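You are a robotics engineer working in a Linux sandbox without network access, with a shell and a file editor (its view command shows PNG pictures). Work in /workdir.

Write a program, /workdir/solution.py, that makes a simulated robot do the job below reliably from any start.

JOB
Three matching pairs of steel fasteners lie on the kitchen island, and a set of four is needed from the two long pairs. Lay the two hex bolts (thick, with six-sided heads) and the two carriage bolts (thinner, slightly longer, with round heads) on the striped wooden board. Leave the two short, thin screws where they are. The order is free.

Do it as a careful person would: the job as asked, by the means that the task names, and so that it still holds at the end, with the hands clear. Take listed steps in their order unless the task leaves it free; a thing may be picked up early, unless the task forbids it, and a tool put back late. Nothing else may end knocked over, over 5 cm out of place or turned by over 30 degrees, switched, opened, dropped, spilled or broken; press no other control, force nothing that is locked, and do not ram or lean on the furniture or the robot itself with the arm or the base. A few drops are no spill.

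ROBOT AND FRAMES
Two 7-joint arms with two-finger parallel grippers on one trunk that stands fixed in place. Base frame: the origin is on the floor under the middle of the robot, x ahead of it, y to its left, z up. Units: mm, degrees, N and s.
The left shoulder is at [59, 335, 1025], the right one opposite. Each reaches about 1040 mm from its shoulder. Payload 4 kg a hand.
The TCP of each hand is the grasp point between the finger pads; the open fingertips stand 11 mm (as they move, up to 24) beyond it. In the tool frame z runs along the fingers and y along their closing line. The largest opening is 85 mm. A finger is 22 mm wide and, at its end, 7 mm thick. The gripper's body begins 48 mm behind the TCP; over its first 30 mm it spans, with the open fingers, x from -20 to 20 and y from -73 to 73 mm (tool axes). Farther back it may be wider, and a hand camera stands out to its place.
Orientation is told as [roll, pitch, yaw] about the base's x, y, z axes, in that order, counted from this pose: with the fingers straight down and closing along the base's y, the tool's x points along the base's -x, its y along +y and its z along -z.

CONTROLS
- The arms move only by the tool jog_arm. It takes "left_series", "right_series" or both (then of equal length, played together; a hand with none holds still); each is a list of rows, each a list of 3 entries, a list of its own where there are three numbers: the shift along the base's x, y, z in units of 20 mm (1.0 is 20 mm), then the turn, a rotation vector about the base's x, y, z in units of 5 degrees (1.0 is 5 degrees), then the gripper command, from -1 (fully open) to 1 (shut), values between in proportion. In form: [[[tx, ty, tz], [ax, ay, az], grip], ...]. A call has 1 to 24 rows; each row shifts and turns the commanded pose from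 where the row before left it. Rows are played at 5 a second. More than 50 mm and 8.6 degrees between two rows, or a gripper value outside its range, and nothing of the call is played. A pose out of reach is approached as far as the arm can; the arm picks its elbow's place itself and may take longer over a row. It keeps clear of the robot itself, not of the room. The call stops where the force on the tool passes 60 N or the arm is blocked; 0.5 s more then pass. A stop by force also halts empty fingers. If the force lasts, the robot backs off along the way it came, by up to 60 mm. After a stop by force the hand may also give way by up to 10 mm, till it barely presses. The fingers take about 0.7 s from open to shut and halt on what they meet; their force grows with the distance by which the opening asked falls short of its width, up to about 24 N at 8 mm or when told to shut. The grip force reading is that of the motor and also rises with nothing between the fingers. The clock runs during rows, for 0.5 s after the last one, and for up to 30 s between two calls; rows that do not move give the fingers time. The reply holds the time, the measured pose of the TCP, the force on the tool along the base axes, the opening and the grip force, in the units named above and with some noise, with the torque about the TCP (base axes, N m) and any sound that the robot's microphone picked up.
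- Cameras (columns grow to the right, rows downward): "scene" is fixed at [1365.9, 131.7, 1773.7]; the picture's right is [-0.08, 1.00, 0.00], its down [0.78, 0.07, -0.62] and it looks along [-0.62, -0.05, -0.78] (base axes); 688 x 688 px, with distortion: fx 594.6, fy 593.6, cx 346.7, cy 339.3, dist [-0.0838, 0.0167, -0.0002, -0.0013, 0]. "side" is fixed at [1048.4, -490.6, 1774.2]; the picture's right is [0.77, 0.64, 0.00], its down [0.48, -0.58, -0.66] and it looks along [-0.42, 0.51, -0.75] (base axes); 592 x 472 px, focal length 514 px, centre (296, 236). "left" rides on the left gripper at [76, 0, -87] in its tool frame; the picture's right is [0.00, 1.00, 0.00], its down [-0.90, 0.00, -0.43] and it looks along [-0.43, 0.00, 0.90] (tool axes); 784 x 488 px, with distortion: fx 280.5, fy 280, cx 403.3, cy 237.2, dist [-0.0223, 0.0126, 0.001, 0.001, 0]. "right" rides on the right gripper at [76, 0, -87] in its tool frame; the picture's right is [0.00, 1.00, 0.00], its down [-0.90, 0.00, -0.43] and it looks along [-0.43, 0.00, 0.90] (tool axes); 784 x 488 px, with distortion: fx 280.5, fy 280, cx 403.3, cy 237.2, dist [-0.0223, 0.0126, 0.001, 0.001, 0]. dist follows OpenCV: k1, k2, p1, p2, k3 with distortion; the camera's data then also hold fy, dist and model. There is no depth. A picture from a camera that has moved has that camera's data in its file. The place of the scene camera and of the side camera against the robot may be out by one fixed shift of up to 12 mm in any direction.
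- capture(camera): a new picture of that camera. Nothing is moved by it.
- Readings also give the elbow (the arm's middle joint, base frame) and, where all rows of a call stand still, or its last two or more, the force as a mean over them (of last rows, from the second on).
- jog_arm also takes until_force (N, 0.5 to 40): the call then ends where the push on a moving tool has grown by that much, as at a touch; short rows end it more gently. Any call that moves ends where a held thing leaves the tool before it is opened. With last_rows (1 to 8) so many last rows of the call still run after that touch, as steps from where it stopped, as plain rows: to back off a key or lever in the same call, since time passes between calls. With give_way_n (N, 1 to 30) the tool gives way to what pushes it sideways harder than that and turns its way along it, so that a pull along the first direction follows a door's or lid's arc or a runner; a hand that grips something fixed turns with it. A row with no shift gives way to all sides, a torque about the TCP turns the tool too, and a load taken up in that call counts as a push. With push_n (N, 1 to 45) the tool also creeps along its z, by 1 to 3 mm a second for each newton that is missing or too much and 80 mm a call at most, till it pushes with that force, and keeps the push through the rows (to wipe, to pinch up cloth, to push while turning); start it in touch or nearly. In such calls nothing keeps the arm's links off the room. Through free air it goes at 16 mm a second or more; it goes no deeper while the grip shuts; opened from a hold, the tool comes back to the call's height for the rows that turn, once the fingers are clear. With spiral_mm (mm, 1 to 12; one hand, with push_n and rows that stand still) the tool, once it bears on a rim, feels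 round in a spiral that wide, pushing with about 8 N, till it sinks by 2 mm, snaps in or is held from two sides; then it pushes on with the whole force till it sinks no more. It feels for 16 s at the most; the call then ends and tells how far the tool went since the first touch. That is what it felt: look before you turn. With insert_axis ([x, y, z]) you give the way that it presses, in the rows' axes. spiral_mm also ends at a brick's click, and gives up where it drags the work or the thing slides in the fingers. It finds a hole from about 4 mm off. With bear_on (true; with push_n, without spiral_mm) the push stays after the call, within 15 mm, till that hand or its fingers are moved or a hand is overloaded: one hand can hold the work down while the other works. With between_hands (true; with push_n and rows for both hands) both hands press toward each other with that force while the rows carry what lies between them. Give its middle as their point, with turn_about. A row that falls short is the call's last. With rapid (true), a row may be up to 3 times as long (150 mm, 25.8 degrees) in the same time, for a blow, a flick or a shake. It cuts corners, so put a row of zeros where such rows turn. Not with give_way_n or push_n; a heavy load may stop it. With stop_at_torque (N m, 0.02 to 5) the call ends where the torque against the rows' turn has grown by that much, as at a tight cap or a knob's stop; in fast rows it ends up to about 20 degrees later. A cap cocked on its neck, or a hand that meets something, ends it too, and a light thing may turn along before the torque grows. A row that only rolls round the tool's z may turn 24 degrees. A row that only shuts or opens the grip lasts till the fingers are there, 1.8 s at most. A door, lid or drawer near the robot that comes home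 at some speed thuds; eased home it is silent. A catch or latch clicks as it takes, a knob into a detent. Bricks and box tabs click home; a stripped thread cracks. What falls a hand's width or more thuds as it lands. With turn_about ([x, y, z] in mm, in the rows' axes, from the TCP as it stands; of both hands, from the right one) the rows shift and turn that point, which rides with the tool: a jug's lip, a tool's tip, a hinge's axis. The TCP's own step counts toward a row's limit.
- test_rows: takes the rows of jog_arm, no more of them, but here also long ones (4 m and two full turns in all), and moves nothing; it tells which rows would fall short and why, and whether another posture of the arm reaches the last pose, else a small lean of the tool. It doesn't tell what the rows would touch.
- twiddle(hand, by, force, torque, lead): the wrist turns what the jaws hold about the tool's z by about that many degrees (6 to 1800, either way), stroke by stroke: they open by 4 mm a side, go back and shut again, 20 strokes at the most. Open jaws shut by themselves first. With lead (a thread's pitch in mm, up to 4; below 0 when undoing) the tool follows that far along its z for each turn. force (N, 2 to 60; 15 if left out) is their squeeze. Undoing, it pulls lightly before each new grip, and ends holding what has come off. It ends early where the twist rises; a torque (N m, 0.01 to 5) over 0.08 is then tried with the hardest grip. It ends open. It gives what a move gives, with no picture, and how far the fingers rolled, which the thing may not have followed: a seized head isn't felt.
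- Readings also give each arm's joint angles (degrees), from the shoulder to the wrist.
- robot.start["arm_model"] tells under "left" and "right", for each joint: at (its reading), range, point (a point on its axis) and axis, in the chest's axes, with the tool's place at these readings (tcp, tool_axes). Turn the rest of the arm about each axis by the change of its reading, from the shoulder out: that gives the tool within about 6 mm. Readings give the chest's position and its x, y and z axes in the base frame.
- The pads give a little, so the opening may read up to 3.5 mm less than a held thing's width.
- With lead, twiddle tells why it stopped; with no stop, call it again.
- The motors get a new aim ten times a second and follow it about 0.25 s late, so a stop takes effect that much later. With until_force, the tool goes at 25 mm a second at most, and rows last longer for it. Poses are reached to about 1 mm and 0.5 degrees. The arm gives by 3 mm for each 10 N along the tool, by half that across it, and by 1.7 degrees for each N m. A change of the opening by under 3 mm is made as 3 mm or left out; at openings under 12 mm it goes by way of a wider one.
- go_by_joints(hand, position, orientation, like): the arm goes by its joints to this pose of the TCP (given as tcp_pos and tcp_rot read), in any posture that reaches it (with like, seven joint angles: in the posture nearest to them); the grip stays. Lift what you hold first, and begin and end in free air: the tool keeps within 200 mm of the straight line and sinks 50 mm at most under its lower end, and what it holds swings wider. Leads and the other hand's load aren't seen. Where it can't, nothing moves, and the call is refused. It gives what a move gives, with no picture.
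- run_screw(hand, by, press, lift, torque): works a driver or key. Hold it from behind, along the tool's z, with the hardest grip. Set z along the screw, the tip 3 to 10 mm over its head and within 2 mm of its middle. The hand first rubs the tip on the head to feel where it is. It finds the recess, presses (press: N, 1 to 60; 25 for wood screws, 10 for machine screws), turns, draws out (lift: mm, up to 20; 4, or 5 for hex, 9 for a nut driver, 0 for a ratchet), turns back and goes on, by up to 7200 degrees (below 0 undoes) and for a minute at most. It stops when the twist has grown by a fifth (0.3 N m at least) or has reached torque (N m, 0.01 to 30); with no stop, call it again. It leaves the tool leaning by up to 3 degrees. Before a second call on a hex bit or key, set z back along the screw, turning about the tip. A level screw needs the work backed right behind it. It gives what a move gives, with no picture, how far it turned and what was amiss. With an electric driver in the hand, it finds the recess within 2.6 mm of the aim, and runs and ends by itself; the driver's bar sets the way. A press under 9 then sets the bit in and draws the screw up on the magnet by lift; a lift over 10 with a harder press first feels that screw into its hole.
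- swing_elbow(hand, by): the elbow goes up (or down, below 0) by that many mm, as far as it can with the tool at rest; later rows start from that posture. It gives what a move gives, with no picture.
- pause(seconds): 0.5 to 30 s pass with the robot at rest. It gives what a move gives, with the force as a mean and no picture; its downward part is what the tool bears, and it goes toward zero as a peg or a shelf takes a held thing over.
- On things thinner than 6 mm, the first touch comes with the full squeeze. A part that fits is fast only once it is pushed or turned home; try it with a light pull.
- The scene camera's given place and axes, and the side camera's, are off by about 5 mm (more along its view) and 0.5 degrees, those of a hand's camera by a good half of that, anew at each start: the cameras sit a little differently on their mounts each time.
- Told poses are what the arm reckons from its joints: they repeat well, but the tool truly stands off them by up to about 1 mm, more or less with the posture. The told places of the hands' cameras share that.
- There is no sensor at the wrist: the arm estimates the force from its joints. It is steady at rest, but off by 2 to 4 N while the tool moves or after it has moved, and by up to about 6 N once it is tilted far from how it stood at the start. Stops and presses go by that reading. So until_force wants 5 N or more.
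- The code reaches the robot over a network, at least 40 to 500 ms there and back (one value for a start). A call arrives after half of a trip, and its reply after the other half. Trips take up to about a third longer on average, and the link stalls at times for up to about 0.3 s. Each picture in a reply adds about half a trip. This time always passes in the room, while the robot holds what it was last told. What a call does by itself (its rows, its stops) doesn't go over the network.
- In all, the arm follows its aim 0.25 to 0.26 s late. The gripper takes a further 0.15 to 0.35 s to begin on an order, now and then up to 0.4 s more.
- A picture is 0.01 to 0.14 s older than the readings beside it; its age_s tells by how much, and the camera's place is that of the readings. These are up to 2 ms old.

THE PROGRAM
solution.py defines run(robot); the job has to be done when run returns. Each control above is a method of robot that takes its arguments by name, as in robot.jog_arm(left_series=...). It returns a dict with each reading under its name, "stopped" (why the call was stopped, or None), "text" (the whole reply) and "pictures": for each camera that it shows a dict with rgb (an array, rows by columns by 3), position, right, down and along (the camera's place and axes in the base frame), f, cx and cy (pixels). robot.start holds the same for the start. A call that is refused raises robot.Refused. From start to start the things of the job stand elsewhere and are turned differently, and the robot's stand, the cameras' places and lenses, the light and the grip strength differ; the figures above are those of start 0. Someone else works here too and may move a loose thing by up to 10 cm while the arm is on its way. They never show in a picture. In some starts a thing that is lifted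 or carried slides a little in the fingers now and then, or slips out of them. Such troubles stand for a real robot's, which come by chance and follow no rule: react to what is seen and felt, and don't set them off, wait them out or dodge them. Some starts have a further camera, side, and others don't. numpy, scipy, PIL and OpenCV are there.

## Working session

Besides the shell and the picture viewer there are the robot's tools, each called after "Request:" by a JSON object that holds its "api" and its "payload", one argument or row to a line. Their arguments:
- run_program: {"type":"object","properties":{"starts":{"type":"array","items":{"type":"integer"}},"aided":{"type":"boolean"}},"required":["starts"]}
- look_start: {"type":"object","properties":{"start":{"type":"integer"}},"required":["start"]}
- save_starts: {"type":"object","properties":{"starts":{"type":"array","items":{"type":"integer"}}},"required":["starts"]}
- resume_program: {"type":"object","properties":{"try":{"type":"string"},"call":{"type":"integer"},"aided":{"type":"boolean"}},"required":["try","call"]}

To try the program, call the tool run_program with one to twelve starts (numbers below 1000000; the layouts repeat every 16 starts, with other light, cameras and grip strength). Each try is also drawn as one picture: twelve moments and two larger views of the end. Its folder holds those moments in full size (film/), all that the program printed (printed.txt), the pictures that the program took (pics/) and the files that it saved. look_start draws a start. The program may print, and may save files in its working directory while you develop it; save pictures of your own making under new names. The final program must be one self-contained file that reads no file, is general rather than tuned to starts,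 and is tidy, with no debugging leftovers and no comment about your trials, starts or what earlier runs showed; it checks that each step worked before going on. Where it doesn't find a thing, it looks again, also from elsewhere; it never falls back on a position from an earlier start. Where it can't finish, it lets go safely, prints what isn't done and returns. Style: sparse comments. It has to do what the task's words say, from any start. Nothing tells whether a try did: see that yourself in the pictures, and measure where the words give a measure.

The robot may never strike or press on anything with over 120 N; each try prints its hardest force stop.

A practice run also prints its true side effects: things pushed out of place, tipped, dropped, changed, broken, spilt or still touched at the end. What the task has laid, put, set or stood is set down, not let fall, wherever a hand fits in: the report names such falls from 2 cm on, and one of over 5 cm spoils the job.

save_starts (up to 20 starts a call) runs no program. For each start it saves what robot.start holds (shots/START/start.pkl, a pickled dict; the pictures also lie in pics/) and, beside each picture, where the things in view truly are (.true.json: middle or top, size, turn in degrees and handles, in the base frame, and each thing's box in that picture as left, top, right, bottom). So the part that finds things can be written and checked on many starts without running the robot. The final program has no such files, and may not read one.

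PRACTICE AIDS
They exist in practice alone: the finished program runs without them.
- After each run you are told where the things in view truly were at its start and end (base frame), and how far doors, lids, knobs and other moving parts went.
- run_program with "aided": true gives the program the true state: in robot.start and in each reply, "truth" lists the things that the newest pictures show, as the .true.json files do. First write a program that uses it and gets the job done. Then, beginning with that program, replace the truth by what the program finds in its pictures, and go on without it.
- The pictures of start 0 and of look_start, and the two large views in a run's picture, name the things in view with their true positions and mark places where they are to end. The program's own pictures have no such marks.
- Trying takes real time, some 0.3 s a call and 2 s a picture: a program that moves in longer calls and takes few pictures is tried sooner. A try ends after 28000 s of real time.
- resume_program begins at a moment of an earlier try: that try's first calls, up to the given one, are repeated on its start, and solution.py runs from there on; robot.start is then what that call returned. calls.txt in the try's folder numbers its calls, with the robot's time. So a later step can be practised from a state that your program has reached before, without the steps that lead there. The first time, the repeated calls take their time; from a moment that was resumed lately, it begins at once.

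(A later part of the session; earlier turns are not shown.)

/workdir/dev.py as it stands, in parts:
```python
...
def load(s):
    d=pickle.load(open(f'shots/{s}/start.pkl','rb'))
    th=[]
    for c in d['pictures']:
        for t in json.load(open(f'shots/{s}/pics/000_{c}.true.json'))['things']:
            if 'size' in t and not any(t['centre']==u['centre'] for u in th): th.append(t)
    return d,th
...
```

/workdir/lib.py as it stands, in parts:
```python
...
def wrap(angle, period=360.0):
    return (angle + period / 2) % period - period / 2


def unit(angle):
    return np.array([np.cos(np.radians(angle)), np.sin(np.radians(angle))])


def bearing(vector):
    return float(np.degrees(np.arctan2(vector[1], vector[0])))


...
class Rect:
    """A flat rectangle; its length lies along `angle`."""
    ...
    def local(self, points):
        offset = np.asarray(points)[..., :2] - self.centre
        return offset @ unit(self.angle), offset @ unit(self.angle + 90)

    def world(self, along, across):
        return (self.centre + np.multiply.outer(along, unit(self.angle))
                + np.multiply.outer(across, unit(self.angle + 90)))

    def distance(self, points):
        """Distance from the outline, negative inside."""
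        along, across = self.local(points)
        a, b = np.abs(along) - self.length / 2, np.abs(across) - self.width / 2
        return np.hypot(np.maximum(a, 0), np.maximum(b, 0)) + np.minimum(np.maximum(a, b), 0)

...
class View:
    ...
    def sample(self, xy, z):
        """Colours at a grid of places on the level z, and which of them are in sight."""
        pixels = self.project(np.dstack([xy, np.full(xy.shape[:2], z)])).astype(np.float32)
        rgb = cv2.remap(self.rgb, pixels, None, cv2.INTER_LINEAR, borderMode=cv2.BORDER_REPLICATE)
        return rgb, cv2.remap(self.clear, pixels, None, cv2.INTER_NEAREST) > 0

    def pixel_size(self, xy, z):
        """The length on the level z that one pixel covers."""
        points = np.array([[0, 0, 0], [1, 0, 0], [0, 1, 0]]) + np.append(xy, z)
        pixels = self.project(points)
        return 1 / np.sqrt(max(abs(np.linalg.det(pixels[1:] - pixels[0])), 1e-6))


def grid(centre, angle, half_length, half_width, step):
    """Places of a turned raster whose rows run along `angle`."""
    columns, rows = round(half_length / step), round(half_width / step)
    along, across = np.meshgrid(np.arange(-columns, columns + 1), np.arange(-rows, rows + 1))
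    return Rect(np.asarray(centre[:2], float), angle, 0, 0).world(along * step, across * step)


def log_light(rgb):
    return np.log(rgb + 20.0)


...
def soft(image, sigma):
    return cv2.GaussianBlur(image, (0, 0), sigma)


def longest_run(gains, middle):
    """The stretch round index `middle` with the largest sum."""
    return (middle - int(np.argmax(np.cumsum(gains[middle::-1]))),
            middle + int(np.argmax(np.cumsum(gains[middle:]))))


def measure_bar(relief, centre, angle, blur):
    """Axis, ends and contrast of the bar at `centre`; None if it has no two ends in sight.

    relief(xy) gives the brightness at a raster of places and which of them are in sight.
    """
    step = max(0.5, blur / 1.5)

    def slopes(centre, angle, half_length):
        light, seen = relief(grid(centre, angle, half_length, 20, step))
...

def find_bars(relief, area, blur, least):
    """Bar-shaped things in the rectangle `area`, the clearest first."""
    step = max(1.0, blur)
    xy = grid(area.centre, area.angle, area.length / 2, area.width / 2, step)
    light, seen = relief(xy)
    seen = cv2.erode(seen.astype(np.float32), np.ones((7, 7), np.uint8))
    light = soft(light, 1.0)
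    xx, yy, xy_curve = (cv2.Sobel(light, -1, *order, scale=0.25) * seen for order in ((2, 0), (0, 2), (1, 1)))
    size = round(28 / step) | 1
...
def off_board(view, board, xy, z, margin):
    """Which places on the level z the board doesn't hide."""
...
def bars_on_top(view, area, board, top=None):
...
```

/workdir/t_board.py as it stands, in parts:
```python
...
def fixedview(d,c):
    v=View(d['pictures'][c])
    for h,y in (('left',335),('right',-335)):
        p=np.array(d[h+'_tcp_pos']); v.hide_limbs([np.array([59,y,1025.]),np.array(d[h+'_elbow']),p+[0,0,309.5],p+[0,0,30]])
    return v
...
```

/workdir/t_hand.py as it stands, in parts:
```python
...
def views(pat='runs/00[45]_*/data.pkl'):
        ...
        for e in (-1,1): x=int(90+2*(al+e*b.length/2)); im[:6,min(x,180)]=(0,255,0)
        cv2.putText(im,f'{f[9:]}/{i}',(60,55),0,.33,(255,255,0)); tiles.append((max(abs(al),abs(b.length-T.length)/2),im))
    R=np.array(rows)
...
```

View /workdir/m0.png

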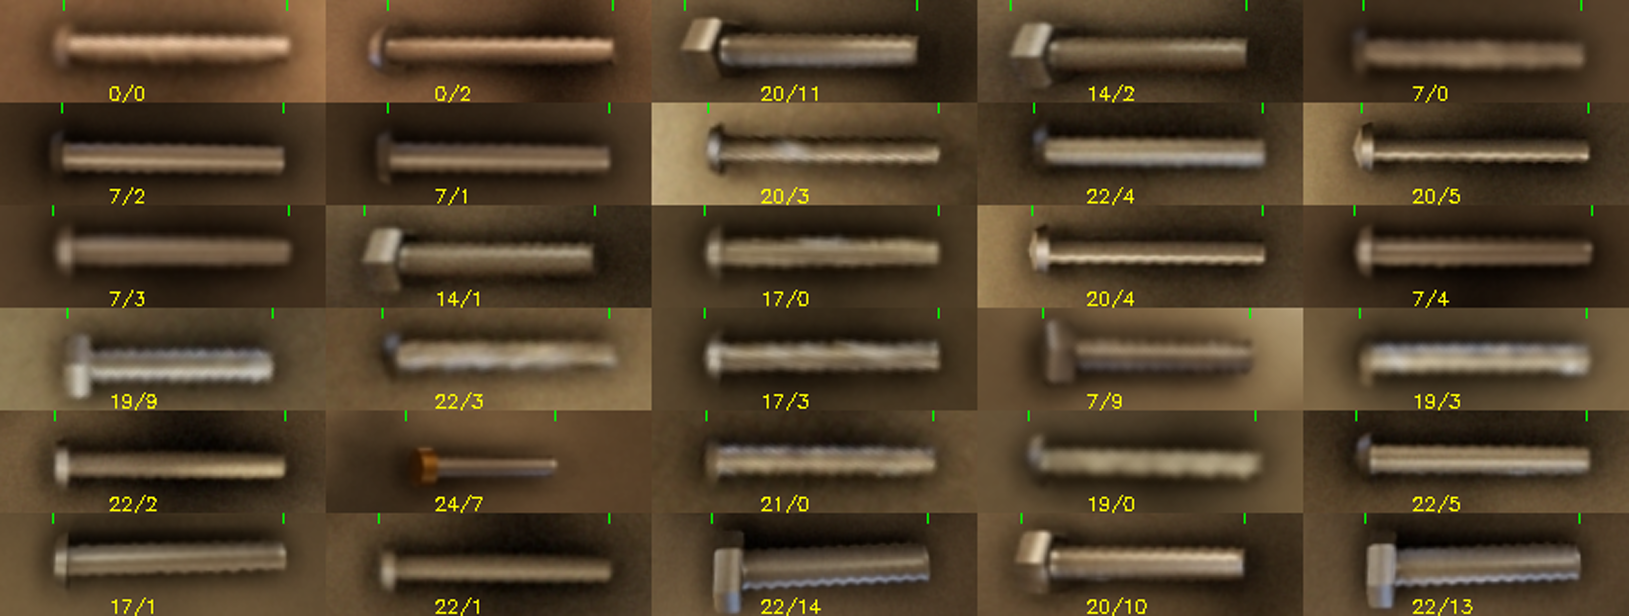

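```bash
cd /workdir; python3 - <<'E'
s=open('src/c_fast.py').read()
a=s.index('def measure_bar'); b=s.index('def find_bars')
s=s[:a]+'''K=dict(side=0.2,end=0.5,sig=1.0,band=8.0,lo=2.0)
def measure_bar(relief, centre, angle, blur):
    """Axis, ends and contrast of the bar at `centre`; None if it has no two ends in sight.

    relief(xy) gives the brightness at a raster of places and which of them are in sight.
    Its second derivatives show the steel's edges and gleams but hardly the soft shadow.
    """
    step = max(0.5, blur / 1.5)
    offsets = np.arange(-round(20 / step), round(20 / step) + 1) * step

    def curvatures(centre, angle, half_length):
        light, seen = relief(grid(centre, angle, half_length, 20, step))
        seen = cv2.erode(seen.astype(np.uint8), np.ones((round(6 * blur / step) | 1,) * 2, np.uint8))
        light = soft(light, K['sig']*blur / step)
        return [cv2.Sobel(light, -1, *order, scale=0.25 / step ** 2) * seen for order in ((0, 2), (2, 0))] + [seen > 0]

    half = 16.0
    for turns in (np.arange(-15, 16, 3), np.arange(-4, 5, 1), np.arange(-2, 2.1, 0.5)):
        window = np.exp(-(offsets / 11) ** 6)
        profiles = [curvatures(centre, angle + turn, half)[0].mean(1) * window for turn in turns]
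        angle += turns[np.argmax([np.sum(profile ** 2) for profile in profiles])]
        profile = np.sqrt(np.mean(cv2.blur(curvatures(centre, angle, half)[0], (9, 1)) ** 2, axis=1)) * window
        profile = ndimage.grey_closing(profile, round(3 / step))
        first, last = longest_run(np.minimum(profile / (K['side'] * profile.max() + 1e-6), 2) - 1, int(np.argmax(profile)))
        width = (last - first) * step - 3 * blur
        centre = centre + (offsets[first] + offsets[last]) / 2 * unit(angle + 90)

        across, along, seen = curvatures(centre, angle, 85)
        detail = across ** 2 + along ** 2
        edges = np.sqrt(np.mean(detail[np.abs(offsets) <= K['band']], axis=0))
        middle = len(edges) // 2
        shank = slice(middle - round(half / step), middle + round(half / step))
        level = np.median(edges[shank]) + 1e-6
        ground = np.median(np.sqrt(np.mean(detail[np.abs(offsets) >= 14, shank], axis=0))) + 1e-4
        limit = ground ** (1 - K['end']) * level ** K['end']
        first, last = longest_run(np.minimum(edges / limit, 2) - 1, middle)
        length = (last - first) * step - K['lo'] * 2 * blur
        centre = centre + ((first + last) / 2 - middle) * step * unit(angle)
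        half = float(np.clip(length / 2 - 8, 10, 26))
    reach = round(2 / step)
    if first < reach or last + reach >= len(edges):
        return None
    if not seen[np.abs(offsets) <= 3, first - reach:last + reach + 1].all():
        return None
    return Rect(centre, wrap(angle, 180), length, width, float(level / ground))


'''+s[b:]
open('src/c_fast.py','w').write(s)
E
cat src/a_head.py src/b_view.py src/c_fast.py src/d_cal.py src/e_arm.py > lib.py
cat > t_par.py <<'E'
from t_hand import *
V=list(views())
def ev():
    rows=[]
    for f,i,d,v,board,t in V:
        c=np.array(t['centre'][:2]); T=Rect(c,t['yaw']+90,t['size'][1],0)
        z=906.5; blur=float(np.clip(0.6*v.pixel_size(c,z),0.6,1.5))
        def relief(xy):
            rgb,seen=v.sample(xy,z); return log_light(rgb.mean(-1)),seen&off_board(v,board,xy,z,1.0)
        b=measure_bar(relief,T.world(6,-2),T.angle+5,blur)
        if b is None: print('miss',f,i); continue
        al,ac=T.local(b.centre); rows.append(('hcm'.index(t['name'][0]),al,ac,b.length-T.length,b.width,b.score))
    R=np.array(rows); print(K)
    for k in range(3):
        r=R[R[:,0]==k][:,1:]; print('   ','hcm'[k],'mean',r.mean(0),'sd',r.std(0),'min',r.min(0),'max',r.max(0))
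for side,end in ((0.2,0.5),(0.13,0.4),(0.3,0.6)):
    K['side']=side;K['end']=end; ev()
E
python3 t_par.py
```

```text
miss 004_start0 6
miss 004_start0 7
miss 004_start0 8
{'side': 0.2, 'end': 0.5, 'sig': 1.0, 'band': 8.0, 'lo': 2.0}
    h mean [-0.  -0.1  1.9 12.  10.6] sd [1.1 1.1 1.7 2.  3.6] min [-4.  -4.1  0.1  7.7  4.5] max [ 2.   2.   7.6 18.2 19.6]
    c mean [ 1.2 -0.5 -0.9  8.9 13. ] sd [1.  1.3 1.6 1.8 5.1] min [-0.5 -5.2 -4.4  3.2  5. ] max [ 5.   1.6  5.6 11.2 30.5]
    m mean [ 0.4 -1.   0.3  8.  10.2] sd [0.7 1.3 0.9 0.9 4.5] min [-2.2 -3.7 -2.4  6.7  4.4] max [ 1.5  2.1  2.6 11.2 22. ]
miss 004_start0 6
miss 004_start0 7
miss 004_start0 8
{'side': 0.13, 'end': 0.4, 'sig': 1.0, 'band': 8.0, 'lo': 2.0}
    h mean [ 0.2 -0.1  3.  13.1 10.8] sd [2.6 1.  4.8 2.3 3.8] min [-4.  -2.1  0.6 10.2  4.7] max [17.4  2.  35.6 19.2 21.1]
    c mean [ 1.2 -0.3 -0.5  9.8 13. ] sd [1.  1.2 1.6 1.1 5.1] min [-0.6 -3.4 -2.5  7.7  5. ] max [ 5.1  1.6  5.6 13.2 29.7]
    m mean [ 0.3 -1.2  0.6  8.6 10.2] sd [0.7 1.4 0.8 1.2 4.5] min [-2.4 -3.7 -0.4  7.2  4.4] max [ 1.5  2.1  2.6 11.7 22. ]
miss 004_start0 6
miss 004_start0 7
miss 004_start0 8
{'side': 0.3, 'end': 0.6, 'sig': 1.0, 'band': 8.0, 'lo': 2.0}
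    h mean [ 0.  -0.1  1.5 10.3 10.4] sd [1.1 1.9 1.7 2.9 3.6] min [-4.  -7.2 -2.9  1.2  4.1] max [ 2.   3.6  7.1 16.2 19.6]
    c mean [ 1.3 -0.6 -1.3  7.1 12.8] sd [1.  2.1 1.5 3.1 5.2] min [-1.3 -4.9 -4.9  1.2  4.9] max [ 4.8  3.9  4.6 10.7 29.8]
    m mean [ 0.5 -1.  -0.1  7.4 10.2] sd [0.5 1.2 1.  0.8 4.4] min [-0.8 -2.9 -3.4  5.2  5.2] max [ 1.5  2.1  2.1  9.2 22. ]
```

```bash
cd /workdir; cat > t_par.py <<'E'
from t_hand import *
V=list(views()); K['side']=0.13; K['end']=0.5
G={};tiles=[]
for f,i,d,v,board,t in V:
    c=np.array(t['centre'][:2]); T=Rect(c,t['yaw']+90,t['size'][1],0)
    z=906.5; blur=float(np.clip(0.6*v.pixel_size(c,z),0.6,1.5))
    def relief(xy):
        rgb,seen=v.sample(xy,z); return log_light(rgb.mean(-1)),seen&off_board(v,board,xy,z,1.0)
    b=measure_bar(relief,T.world(6,-2),T.angle+5,blur)
    im=v.sample(grid(c,T.angle,45,14,0.5),906.5)[0].astype(np.uint8)
    if b is None: tiles.append((9,im)); continue
    al,ac=T.local(b.centre); hd=bearing([-d['axes'][1,1],d['axes'][0,1]]); e=b.centre-c
    if t['name'][0]!='m':
        G.setdefault((f,d['hand']),[]).append([e@unit(hd),e@unit(hd+90),*d['mount']])
        for e in (-1,1):
            x=int(90+2*(al+e*b.length/2)); im[:6,min(x,180)]=(0,255,0); im[int(28+2*(ac+e*b.width/2)),:10]=(0,255,0); 
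        cv2.putText(im,f'{f[9:]}/{i}',(60,55),0,.33,(255,255,0)); tiles.append((max(abs(al)/1.3,abs(ac)),im))
for k,r in G.items(): r=np.array(r); print(k,r[:,:2].mean(0),r[:,:2].std(0),np.median(r[:,2:],0),r[:,2:].std(0))
tiles=[t[1] for t in sorted(tiles,key=lambda t:-t[0])[:20]]
cv2.imwrite('m0.png',cv2.resize(np.vstack([np.hstack(tiles[i:i+5]) for i in range(0,20,5)])[:,:,::-1],None,fx=1.8,fy=1.8,interpolation=cv2.INTER_CUBIC))
E
python3 t_par.py
```

```text
('004_start0', 'left') [-0.  -0.4] [1.3 0.6] [-0.2  1.4  2.9] [0.1 0.1 0.4]
('004_start0', 'right') [0.5 0.3] [0.3 0.2] [-1.2  0.7  3.5] [0.3 0.2 0.2]
('004_start13', 'left') [-2.5  3.2] [3.6 5.7] [ 1.6 -4.  -3.9] [0.2 0.2 0.1]
('004_start13', 'right') [ 1. -0.] [1.  0.8] [-3.1 -0.6  2.5] [0.3 0.5 0.2]
('004_start14', 'left') [-0.3  0. ] [1.4 0.5] [-1.   1.9 -0.6] [0.5 0.4 0.5]
('004_start7', 'left') [1.2 0.6] [0.4 1.7] [ 0.6  1.9 -0.6] [0.2 0.5 0.4]
('004_start7', 'right') [-0.2  0.7] [1.  0.4] [ 2.4 -1.3 -3. ] [0.3 0.4 0.3]
('005_start17', 'left') [1.9 1.7] [1.  0.1] [-1.   2.3  2.6] [0.3 0.2 0.5]
('005_start17', 'right') [0.  0.3] [0.3 0.2] [ 2.7  0.8 -4.5] [0.3 0.2 0.3]
('005_start19', 'left') [ 0.3 -0.9] [1.  0.7] [ 0.3 -0.2  4.7] [0.2 0.2 0.8]
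('005_start19', 'right') [ 0.  -1.4] [1.2 0.5] [ 0.8 -1.8 -2.8] [0.3 0.4 0.4]
('005_start20', 'left') [-2.7  1.4] [1.3 0.3] [-1.4 -0.7  3.3] [0.3 0.3 0.3]
('005_start20', 'right') [-1.4 -0.7] [1.5 0.9] [ 1.4 -2.2 -4.3] [0.3 0.3 0.2]
('005_start21', 'left') [-0.  -0.7] [0.6 0.5] [-0.2 -0.7 -2.8] [0.3 0.1 0.5]
('005_start21', 'right') [-0.3  0. ] [0.4 0.3] [-0.4 -2.8 -3.4] [0.4 0.2 0.6]
('005_start22', 'left') [-1.2 -1.6] [0.7 0.6] [ 2.7 -1.7 -5.6] [0.1 0.2 0.2]
('005_start22', 'right') [0.6 1.2] [0.6 0.6] [-4.2  2.9  2.9] [0.3 0.2 0.3]
('005_start24', 'left') [-0.2 -0.6] [1.  1.3] [-2.4  1.   1.3] [0.2 0.2 0.2]
('005_start24', 'right') [1.5 0.2] [0.4 0.7] [ 5.  -0.4 -3.2] [0.2 0.3 0.3]
```

View /workdir/m0.png

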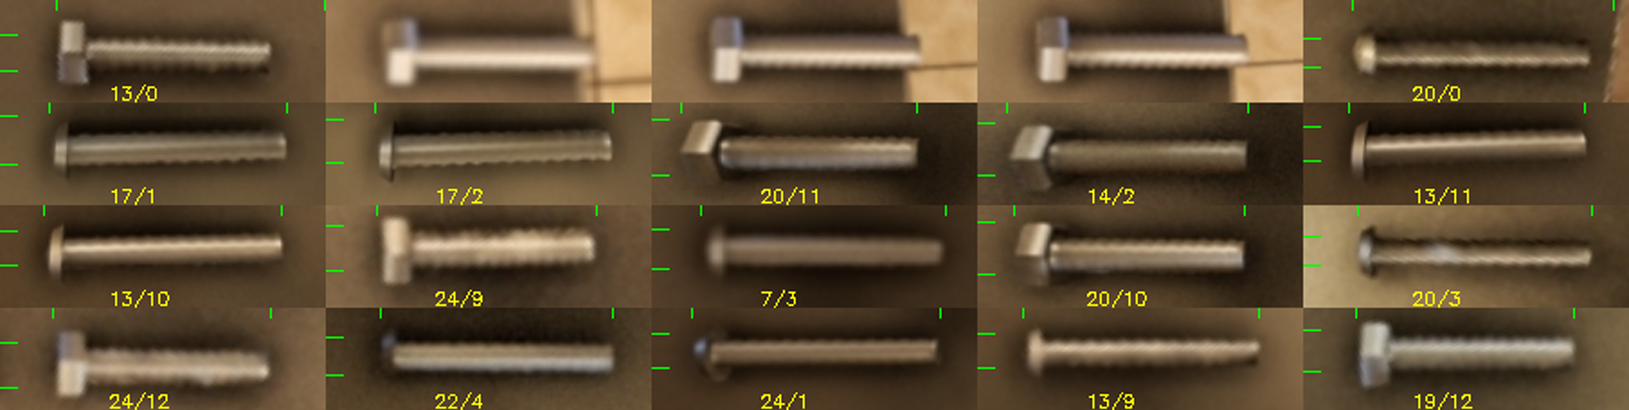

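```bash
cd /workdir; python3 - <<'E'
s=open('src/c_fast.py').read()
a=s.index('def longest_run'); b=s.index('def find_bars')
s=s[:a]+'''def run_length(gains, patience):
    """How far the sum of `gains` keeps growing; a dip deeper than `patience` ends it."""
    total = np.cumsum(gains)
    given_up = np.maximum.accumulate(total) - total > patience
    return int(np.argmax(total[:np.argmax(given_up)] if given_up.any() else total))


def measure_bar(relief, centre, angle, blur):
    """Axis, ends and contrast of the bar at `centre`; None if it has no two ends in sight.

    relief(xy) gives the brightness at a raster of places and which of them are in sight.
    Its second derivatives show the steel's edges and gleams but hardly the soft shadow.
    """
    step = max(0.5, blur / 1.5)
    offsets = np.arange(-round(20 / step), round(20 / step) + 1) * step
    window, band, flanks = np.exp(-(offsets / 11) ** 6), np.abs(offsets) <= 8, np.abs(offsets) >= 14

    def derivatives(centre, angle, half_length, *orders):
        light, seen = relief(grid(centre, angle, half_length, 20, step))
        seen = cv2.erode(seen.astype(np.uint8), np.ones((round(5 * blur / step) | 1,) * 2, np.uint8))
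        light = soft(light, blur / step)
        return [seen > 0] + [cv2.Sobel(light, -1, *order, scale=(2 / step) ** sum(order) / 16) * seen
                             for order in orders]

    half = 15.0
    for turns in (np.arange(-15, 16, 3), np.arange(-4, 5, 1), np.arange(-2, 2.1, 0.5)):
        curves = [derivatives(centre, angle + turn, half, (0, 2))[1] for turn in turns]
        best = np.argmax([np.sum((curve.mean(1) * window) ** 2) for curve in curves])
        angle += turns[best]
        profile = np.sqrt(np.mean(cv2.blur(curves[best], (9, 1)) ** 2, axis=1)) * window
        peak = int(np.argmax(profile))
        profile = ndimage.grey_closing(profile, round(3 / step))
        gains = np.minimum(profile / (0.15 * profile[peak] + 1e-6), 2) - 1
        sides = offsets[[peak - run_length(gains[peak::-1], 2 / step), peak + run_length(gains[peak:], 2 / step)]]
        centre = centre + sides.mean() * unit(angle + 90)

        seen, across, along, *curves = derivatives(centre, angle, 85, (0, 1), (1, 0), (0, 2), (2, 0))
        middle = seen.shape[1] // 2
        shank = slice(middle - round(half / step), middle + round(half / step))
        slope, detail = across ** 2 + 0.3 * along ** 2, curves[0] ** 2 + curves[1] ** 2
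        edges, fine = np.sqrt(slope[band].mean(0)), np.sqrt(detail[band].mean(0))
        level = np.median(edges[shank]) + 1e-6
        faint = np.sqrt(np.median(fine[shank]) * np.median(np.sqrt(detail[flanks, shank].mean(0)))) + 1e-6
        ends = []
        for way in (-1, 1):
            end = run_length(np.minimum(edges[middle::way] / level, 1) - 0.42, 0.8 / step)
            # A dark head has too little contrast for that test.
            end += run_length(np.minimum(fine[middle::way][end:end + round(4 / step)] / faint, 2) - 1, 0.5 / step)
            ends.append(middle + way * end)
        length = (ends[1] - ends[0]) * step - 4 * blur
        centre = centre + (np.mean(ends) - middle) * step * unit(angle)
        half = float(np.clip(length / 2 - 8, 10, 26))
    if not seen[np.abs(offsets) <= 2, max(ends[0] - 2, 0):ends[1] + 3].all():
        return None
    contrast = level / (np.median(np.sqrt(slope[flanks, shank])) + 0.002)
    return Rect(centre, wrap(angle, 180), length, sides[1] - sides[0] - 3 * blur, float(contrast))


'''+s[b:]
open('src/c_fast.py','w').write(s)
E
cat src/a_head.py src/b_view.py src/c_fast.py src/d_cal.py src/e_arm.py > lib.py; python3 t_hand.py
cat > t_fix.py <<'E'
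from t_board import *
np.set_printoptions(suppress=True,precision=1)
res=pickle.load(open('bt.pkl','rb')); rows=[]; tiles=[]
for s in range(32):
    d,th=load(s); _,th2=load((s+16)%32); th+= [t for t in th2 if not any(t['centre']==u['centre'] for u in th)]
    bt=[t for t in th if 'board' in t['name']][0]; fs=[t for t in th if 'board' not in t['name']]
    for c in ('scene','side'):
        v=fixedview(d,c); B,T=res[s,c]
        if T.score<0.2: continue
        off=B.centre-bt['centre'][:2]; t0=time.time()
        bars=bars_on_top(v,T,B,Rect(T.centre,T.angle,T.length+10,T.width+10)); o=''; got=set()
        for b in bars:
            k=int(np.argmin([np.linalg.norm(b.centre-off-t['centre'][:2]) for t in fs])); t=fs[k]
            if np.linalg.norm(b.centre-off-t['centre'][:2])<22: got.add(k); rows.append(('hcm'.index(t['name'][0]),b.length,b.width,b.score,abs(wrap(b.angle-t['yaw']-90,180)),np.linalg.norm(b.centre-t['centre'][:2])))
            else:
                rows.append((3,b.length,b.width,b.score,0,0))
                if b.score>4 and b.length>45: o+=f' F{b.centre.round()} L{b.length:.0f} W{b.width:.0f} s{b.score:.1f} e{T.distance(b.centre):.0f} b{B.distance(b.centre):.0f};'
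        for k,t in enumerate(fs):
            if k not in got and 'bolt' in t['name']:
                im,seen=v.sample(grid(t['centre'][:2]+off,t['yaw']+90,50,30,0.5),906.5)
                if seen.all(): o+=f" miss {t['name'][0]}{t['centre'][:2]}"; tiles.append(im.astype(np.uint8))
        if o: print(s,c,o)
R=np.array(rows); print(time.time()-t0)
for k in range(4):
    r=R[R[:,0]==k][:,1:]; print('hcm?'[k],len(r),*np.percentile(r,[0,5,50,95,100],axis=0))
tiles=(tiles+[tiles[0]*0]*16)[:16]
cv2.imwrite('m0.png',np.vstack([np.hstack(tiles[i:i+8]) for i in (0,8)])[:,:,::-1])
E
python3 t_fix.py
```

```text
h 0 20 mean [ 0.4 -0.   0.1  1.2 12.  15.7] min [-1.1 -2.3 -1.   0.1 10.7  9.9] max [ 1.6  2.1  2.   2.6 13.2 23.4]
h 1 20 mean [-0.  -0.1 -0.1  2.1 12.9 18.1] min [-2.6 -2.1 -3.   0.1 10.2 10.4] max [ 2.1  1.4  2.   7.1 18.7 28.4]
h 2 19 mean [-0.2 -0.2 -0.2  2.2 13.2 16.1] min [-3.8 -1.8 -3.5 -1.4 10.7 11.5] max [ 1.9  1.4  3.   7.1 18.7 24. ]
c 0 20 mean [ 1.4 -0.2  0.2 -1.4  9.9 16.8] min [-0.3 -1.9 -0.5 -4.4  8.2 12.1] max [ 3.   1.7  1.   0.6 11.2 23.1]
c 1 19 mean [ 1.2 -0.2  0.1 -1.   9.5 19.2] min [-0.2 -2.  -1.5 -2.4  7.2 11.6] max [ 2.4  1.2  1.5  1.6 12.7 31.3]
c 2 17 mean [ 1.1 -0.3 -0.1 -0.9  9.4 17.6] min [ 0.1 -2.4 -2.  -2.4  7.7 10.6] max [ 2.1  1.2  2.   3.6 10.2 31.7]
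m 0 16 mean [ 0.6 -0.7 -0.5  0.9  8.6 16.4] min [-1.2 -2.6 -1.5 -0.4  7.2 12.2] max [ 1.5  0.8  0.5  2.6 10.2 23.3]
m 1 16 mean [ 0.4 -1.3 -0.9  0.1  8.3 16.9] min [-1.  -3.8 -2.  -0.9  6.7 12.3] max [ 1.2  1.5  0.5  1.1 11.2 26.6]
m 2 16 mean [ 0.4 -1.4 -1.3 -0.4  8.5 14.9] min [-0.7 -3.7 -2.5 -2.9  6.2 11.2] max [ 1.   2.   0.5  0.6 11.2 27.2]
0 scene  miss h[658.0, -320.0]
0 side  F[629. 375.] L93 W1 s17.3 e-1 b254; miss h[658.0, -320.0]
2 side  F[789. 533.] L48 W7 s80.4 e-5 b248;
6 scene  F[974. 438.] L72 W3 s29.8 e-3 b248;
6 side  F[ 720. -216.] L52 W-0 s11.7 e-218 b25;
8 scene  miss h[633.0, -238.0]
9 scene  F[481. 473.] L46 W5 s24.2 e-10 b328;
9 side  F[ 664. -230.] L67 W-0 s7.4 e-197 b27;
13 scene  F[957.  44.] L50 W10 s9.1 e-99 b135; F[1001.  607.] L72 W14 s4.8 e-14 b367; F[ 663. -102.] L50 W6 s4.7 e-203 b13;
16 scene  miss h[658.0, -320.0]
16 side  F[634. -37.] L64 W2 s46.2 e-2 b185; miss h[658.0, -320.0] miss c[739.0, 431.0]
17 scene  F[979. 451.] L72 W15 s15.6 e-10 b205;
17 side  F[ 621. -556.] L91 W4 s32.0 e-6 b425; miss c[781.0, 419.0]
20 side  F[578. 513.] L72 W18 s18.6 e-16 b393; miss c[542.0, 459.0]
22 scene  F[532. 492.] L60 W4 s15.6 e-2 b329;
22 side  F[ 925. -232.] L52 W0 s23.0 e-60 b35; F[ 978. -587.] L82 W4 s22.3 e-3 b392; F[ 884. -627.] L54 W14 s9.6 e-14 b429; F[ 940. -629.] L50 W14 s8.5 e-13 b432;
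24 side  miss h[633.0, -238.0]
30 side  F[ 225. 1094.] L93 W16 s6.2 e-15 b269;
1.1230764389038086
h 119 [31.   5.5  2.9  0.   0.7] [54.   9.   5.3  0.   1.6] [60.1 13.1  8.3  2.   8.9] [72.2 16.3 15.9  6.6 20.6] [86.1 17.5 30.5 36.5 26.8]
c 122 [26.7  5.5  0.9  0.   1.6] [58.   7.5  5.1  0.   2.3] [65.1 11.5  9.2  1.5  9.7] [71.8 17.5 15.6  6.  23. ] [84.  19.5 18.6 76.  35. ]
m 120 [26.   5.5  2.9  0.   0.8] [34.   6.9  4.4  0.5  2.2] [40.8  9.6  8.5  2.   8.2] [50.1 13.4 19.3  7.  19.6] [60.  14.5 53.3  9.5 24.6]
? 63 [25.1 -0.5  2.2  0.   0. ] [26.4  0.6  4.7  0.   0. ] [32.7  5.5 29.8  0.   0. ] [81.  15.3 57.7  0.   0. ] [93.4 17.5 80.4  0.   0. ]
```

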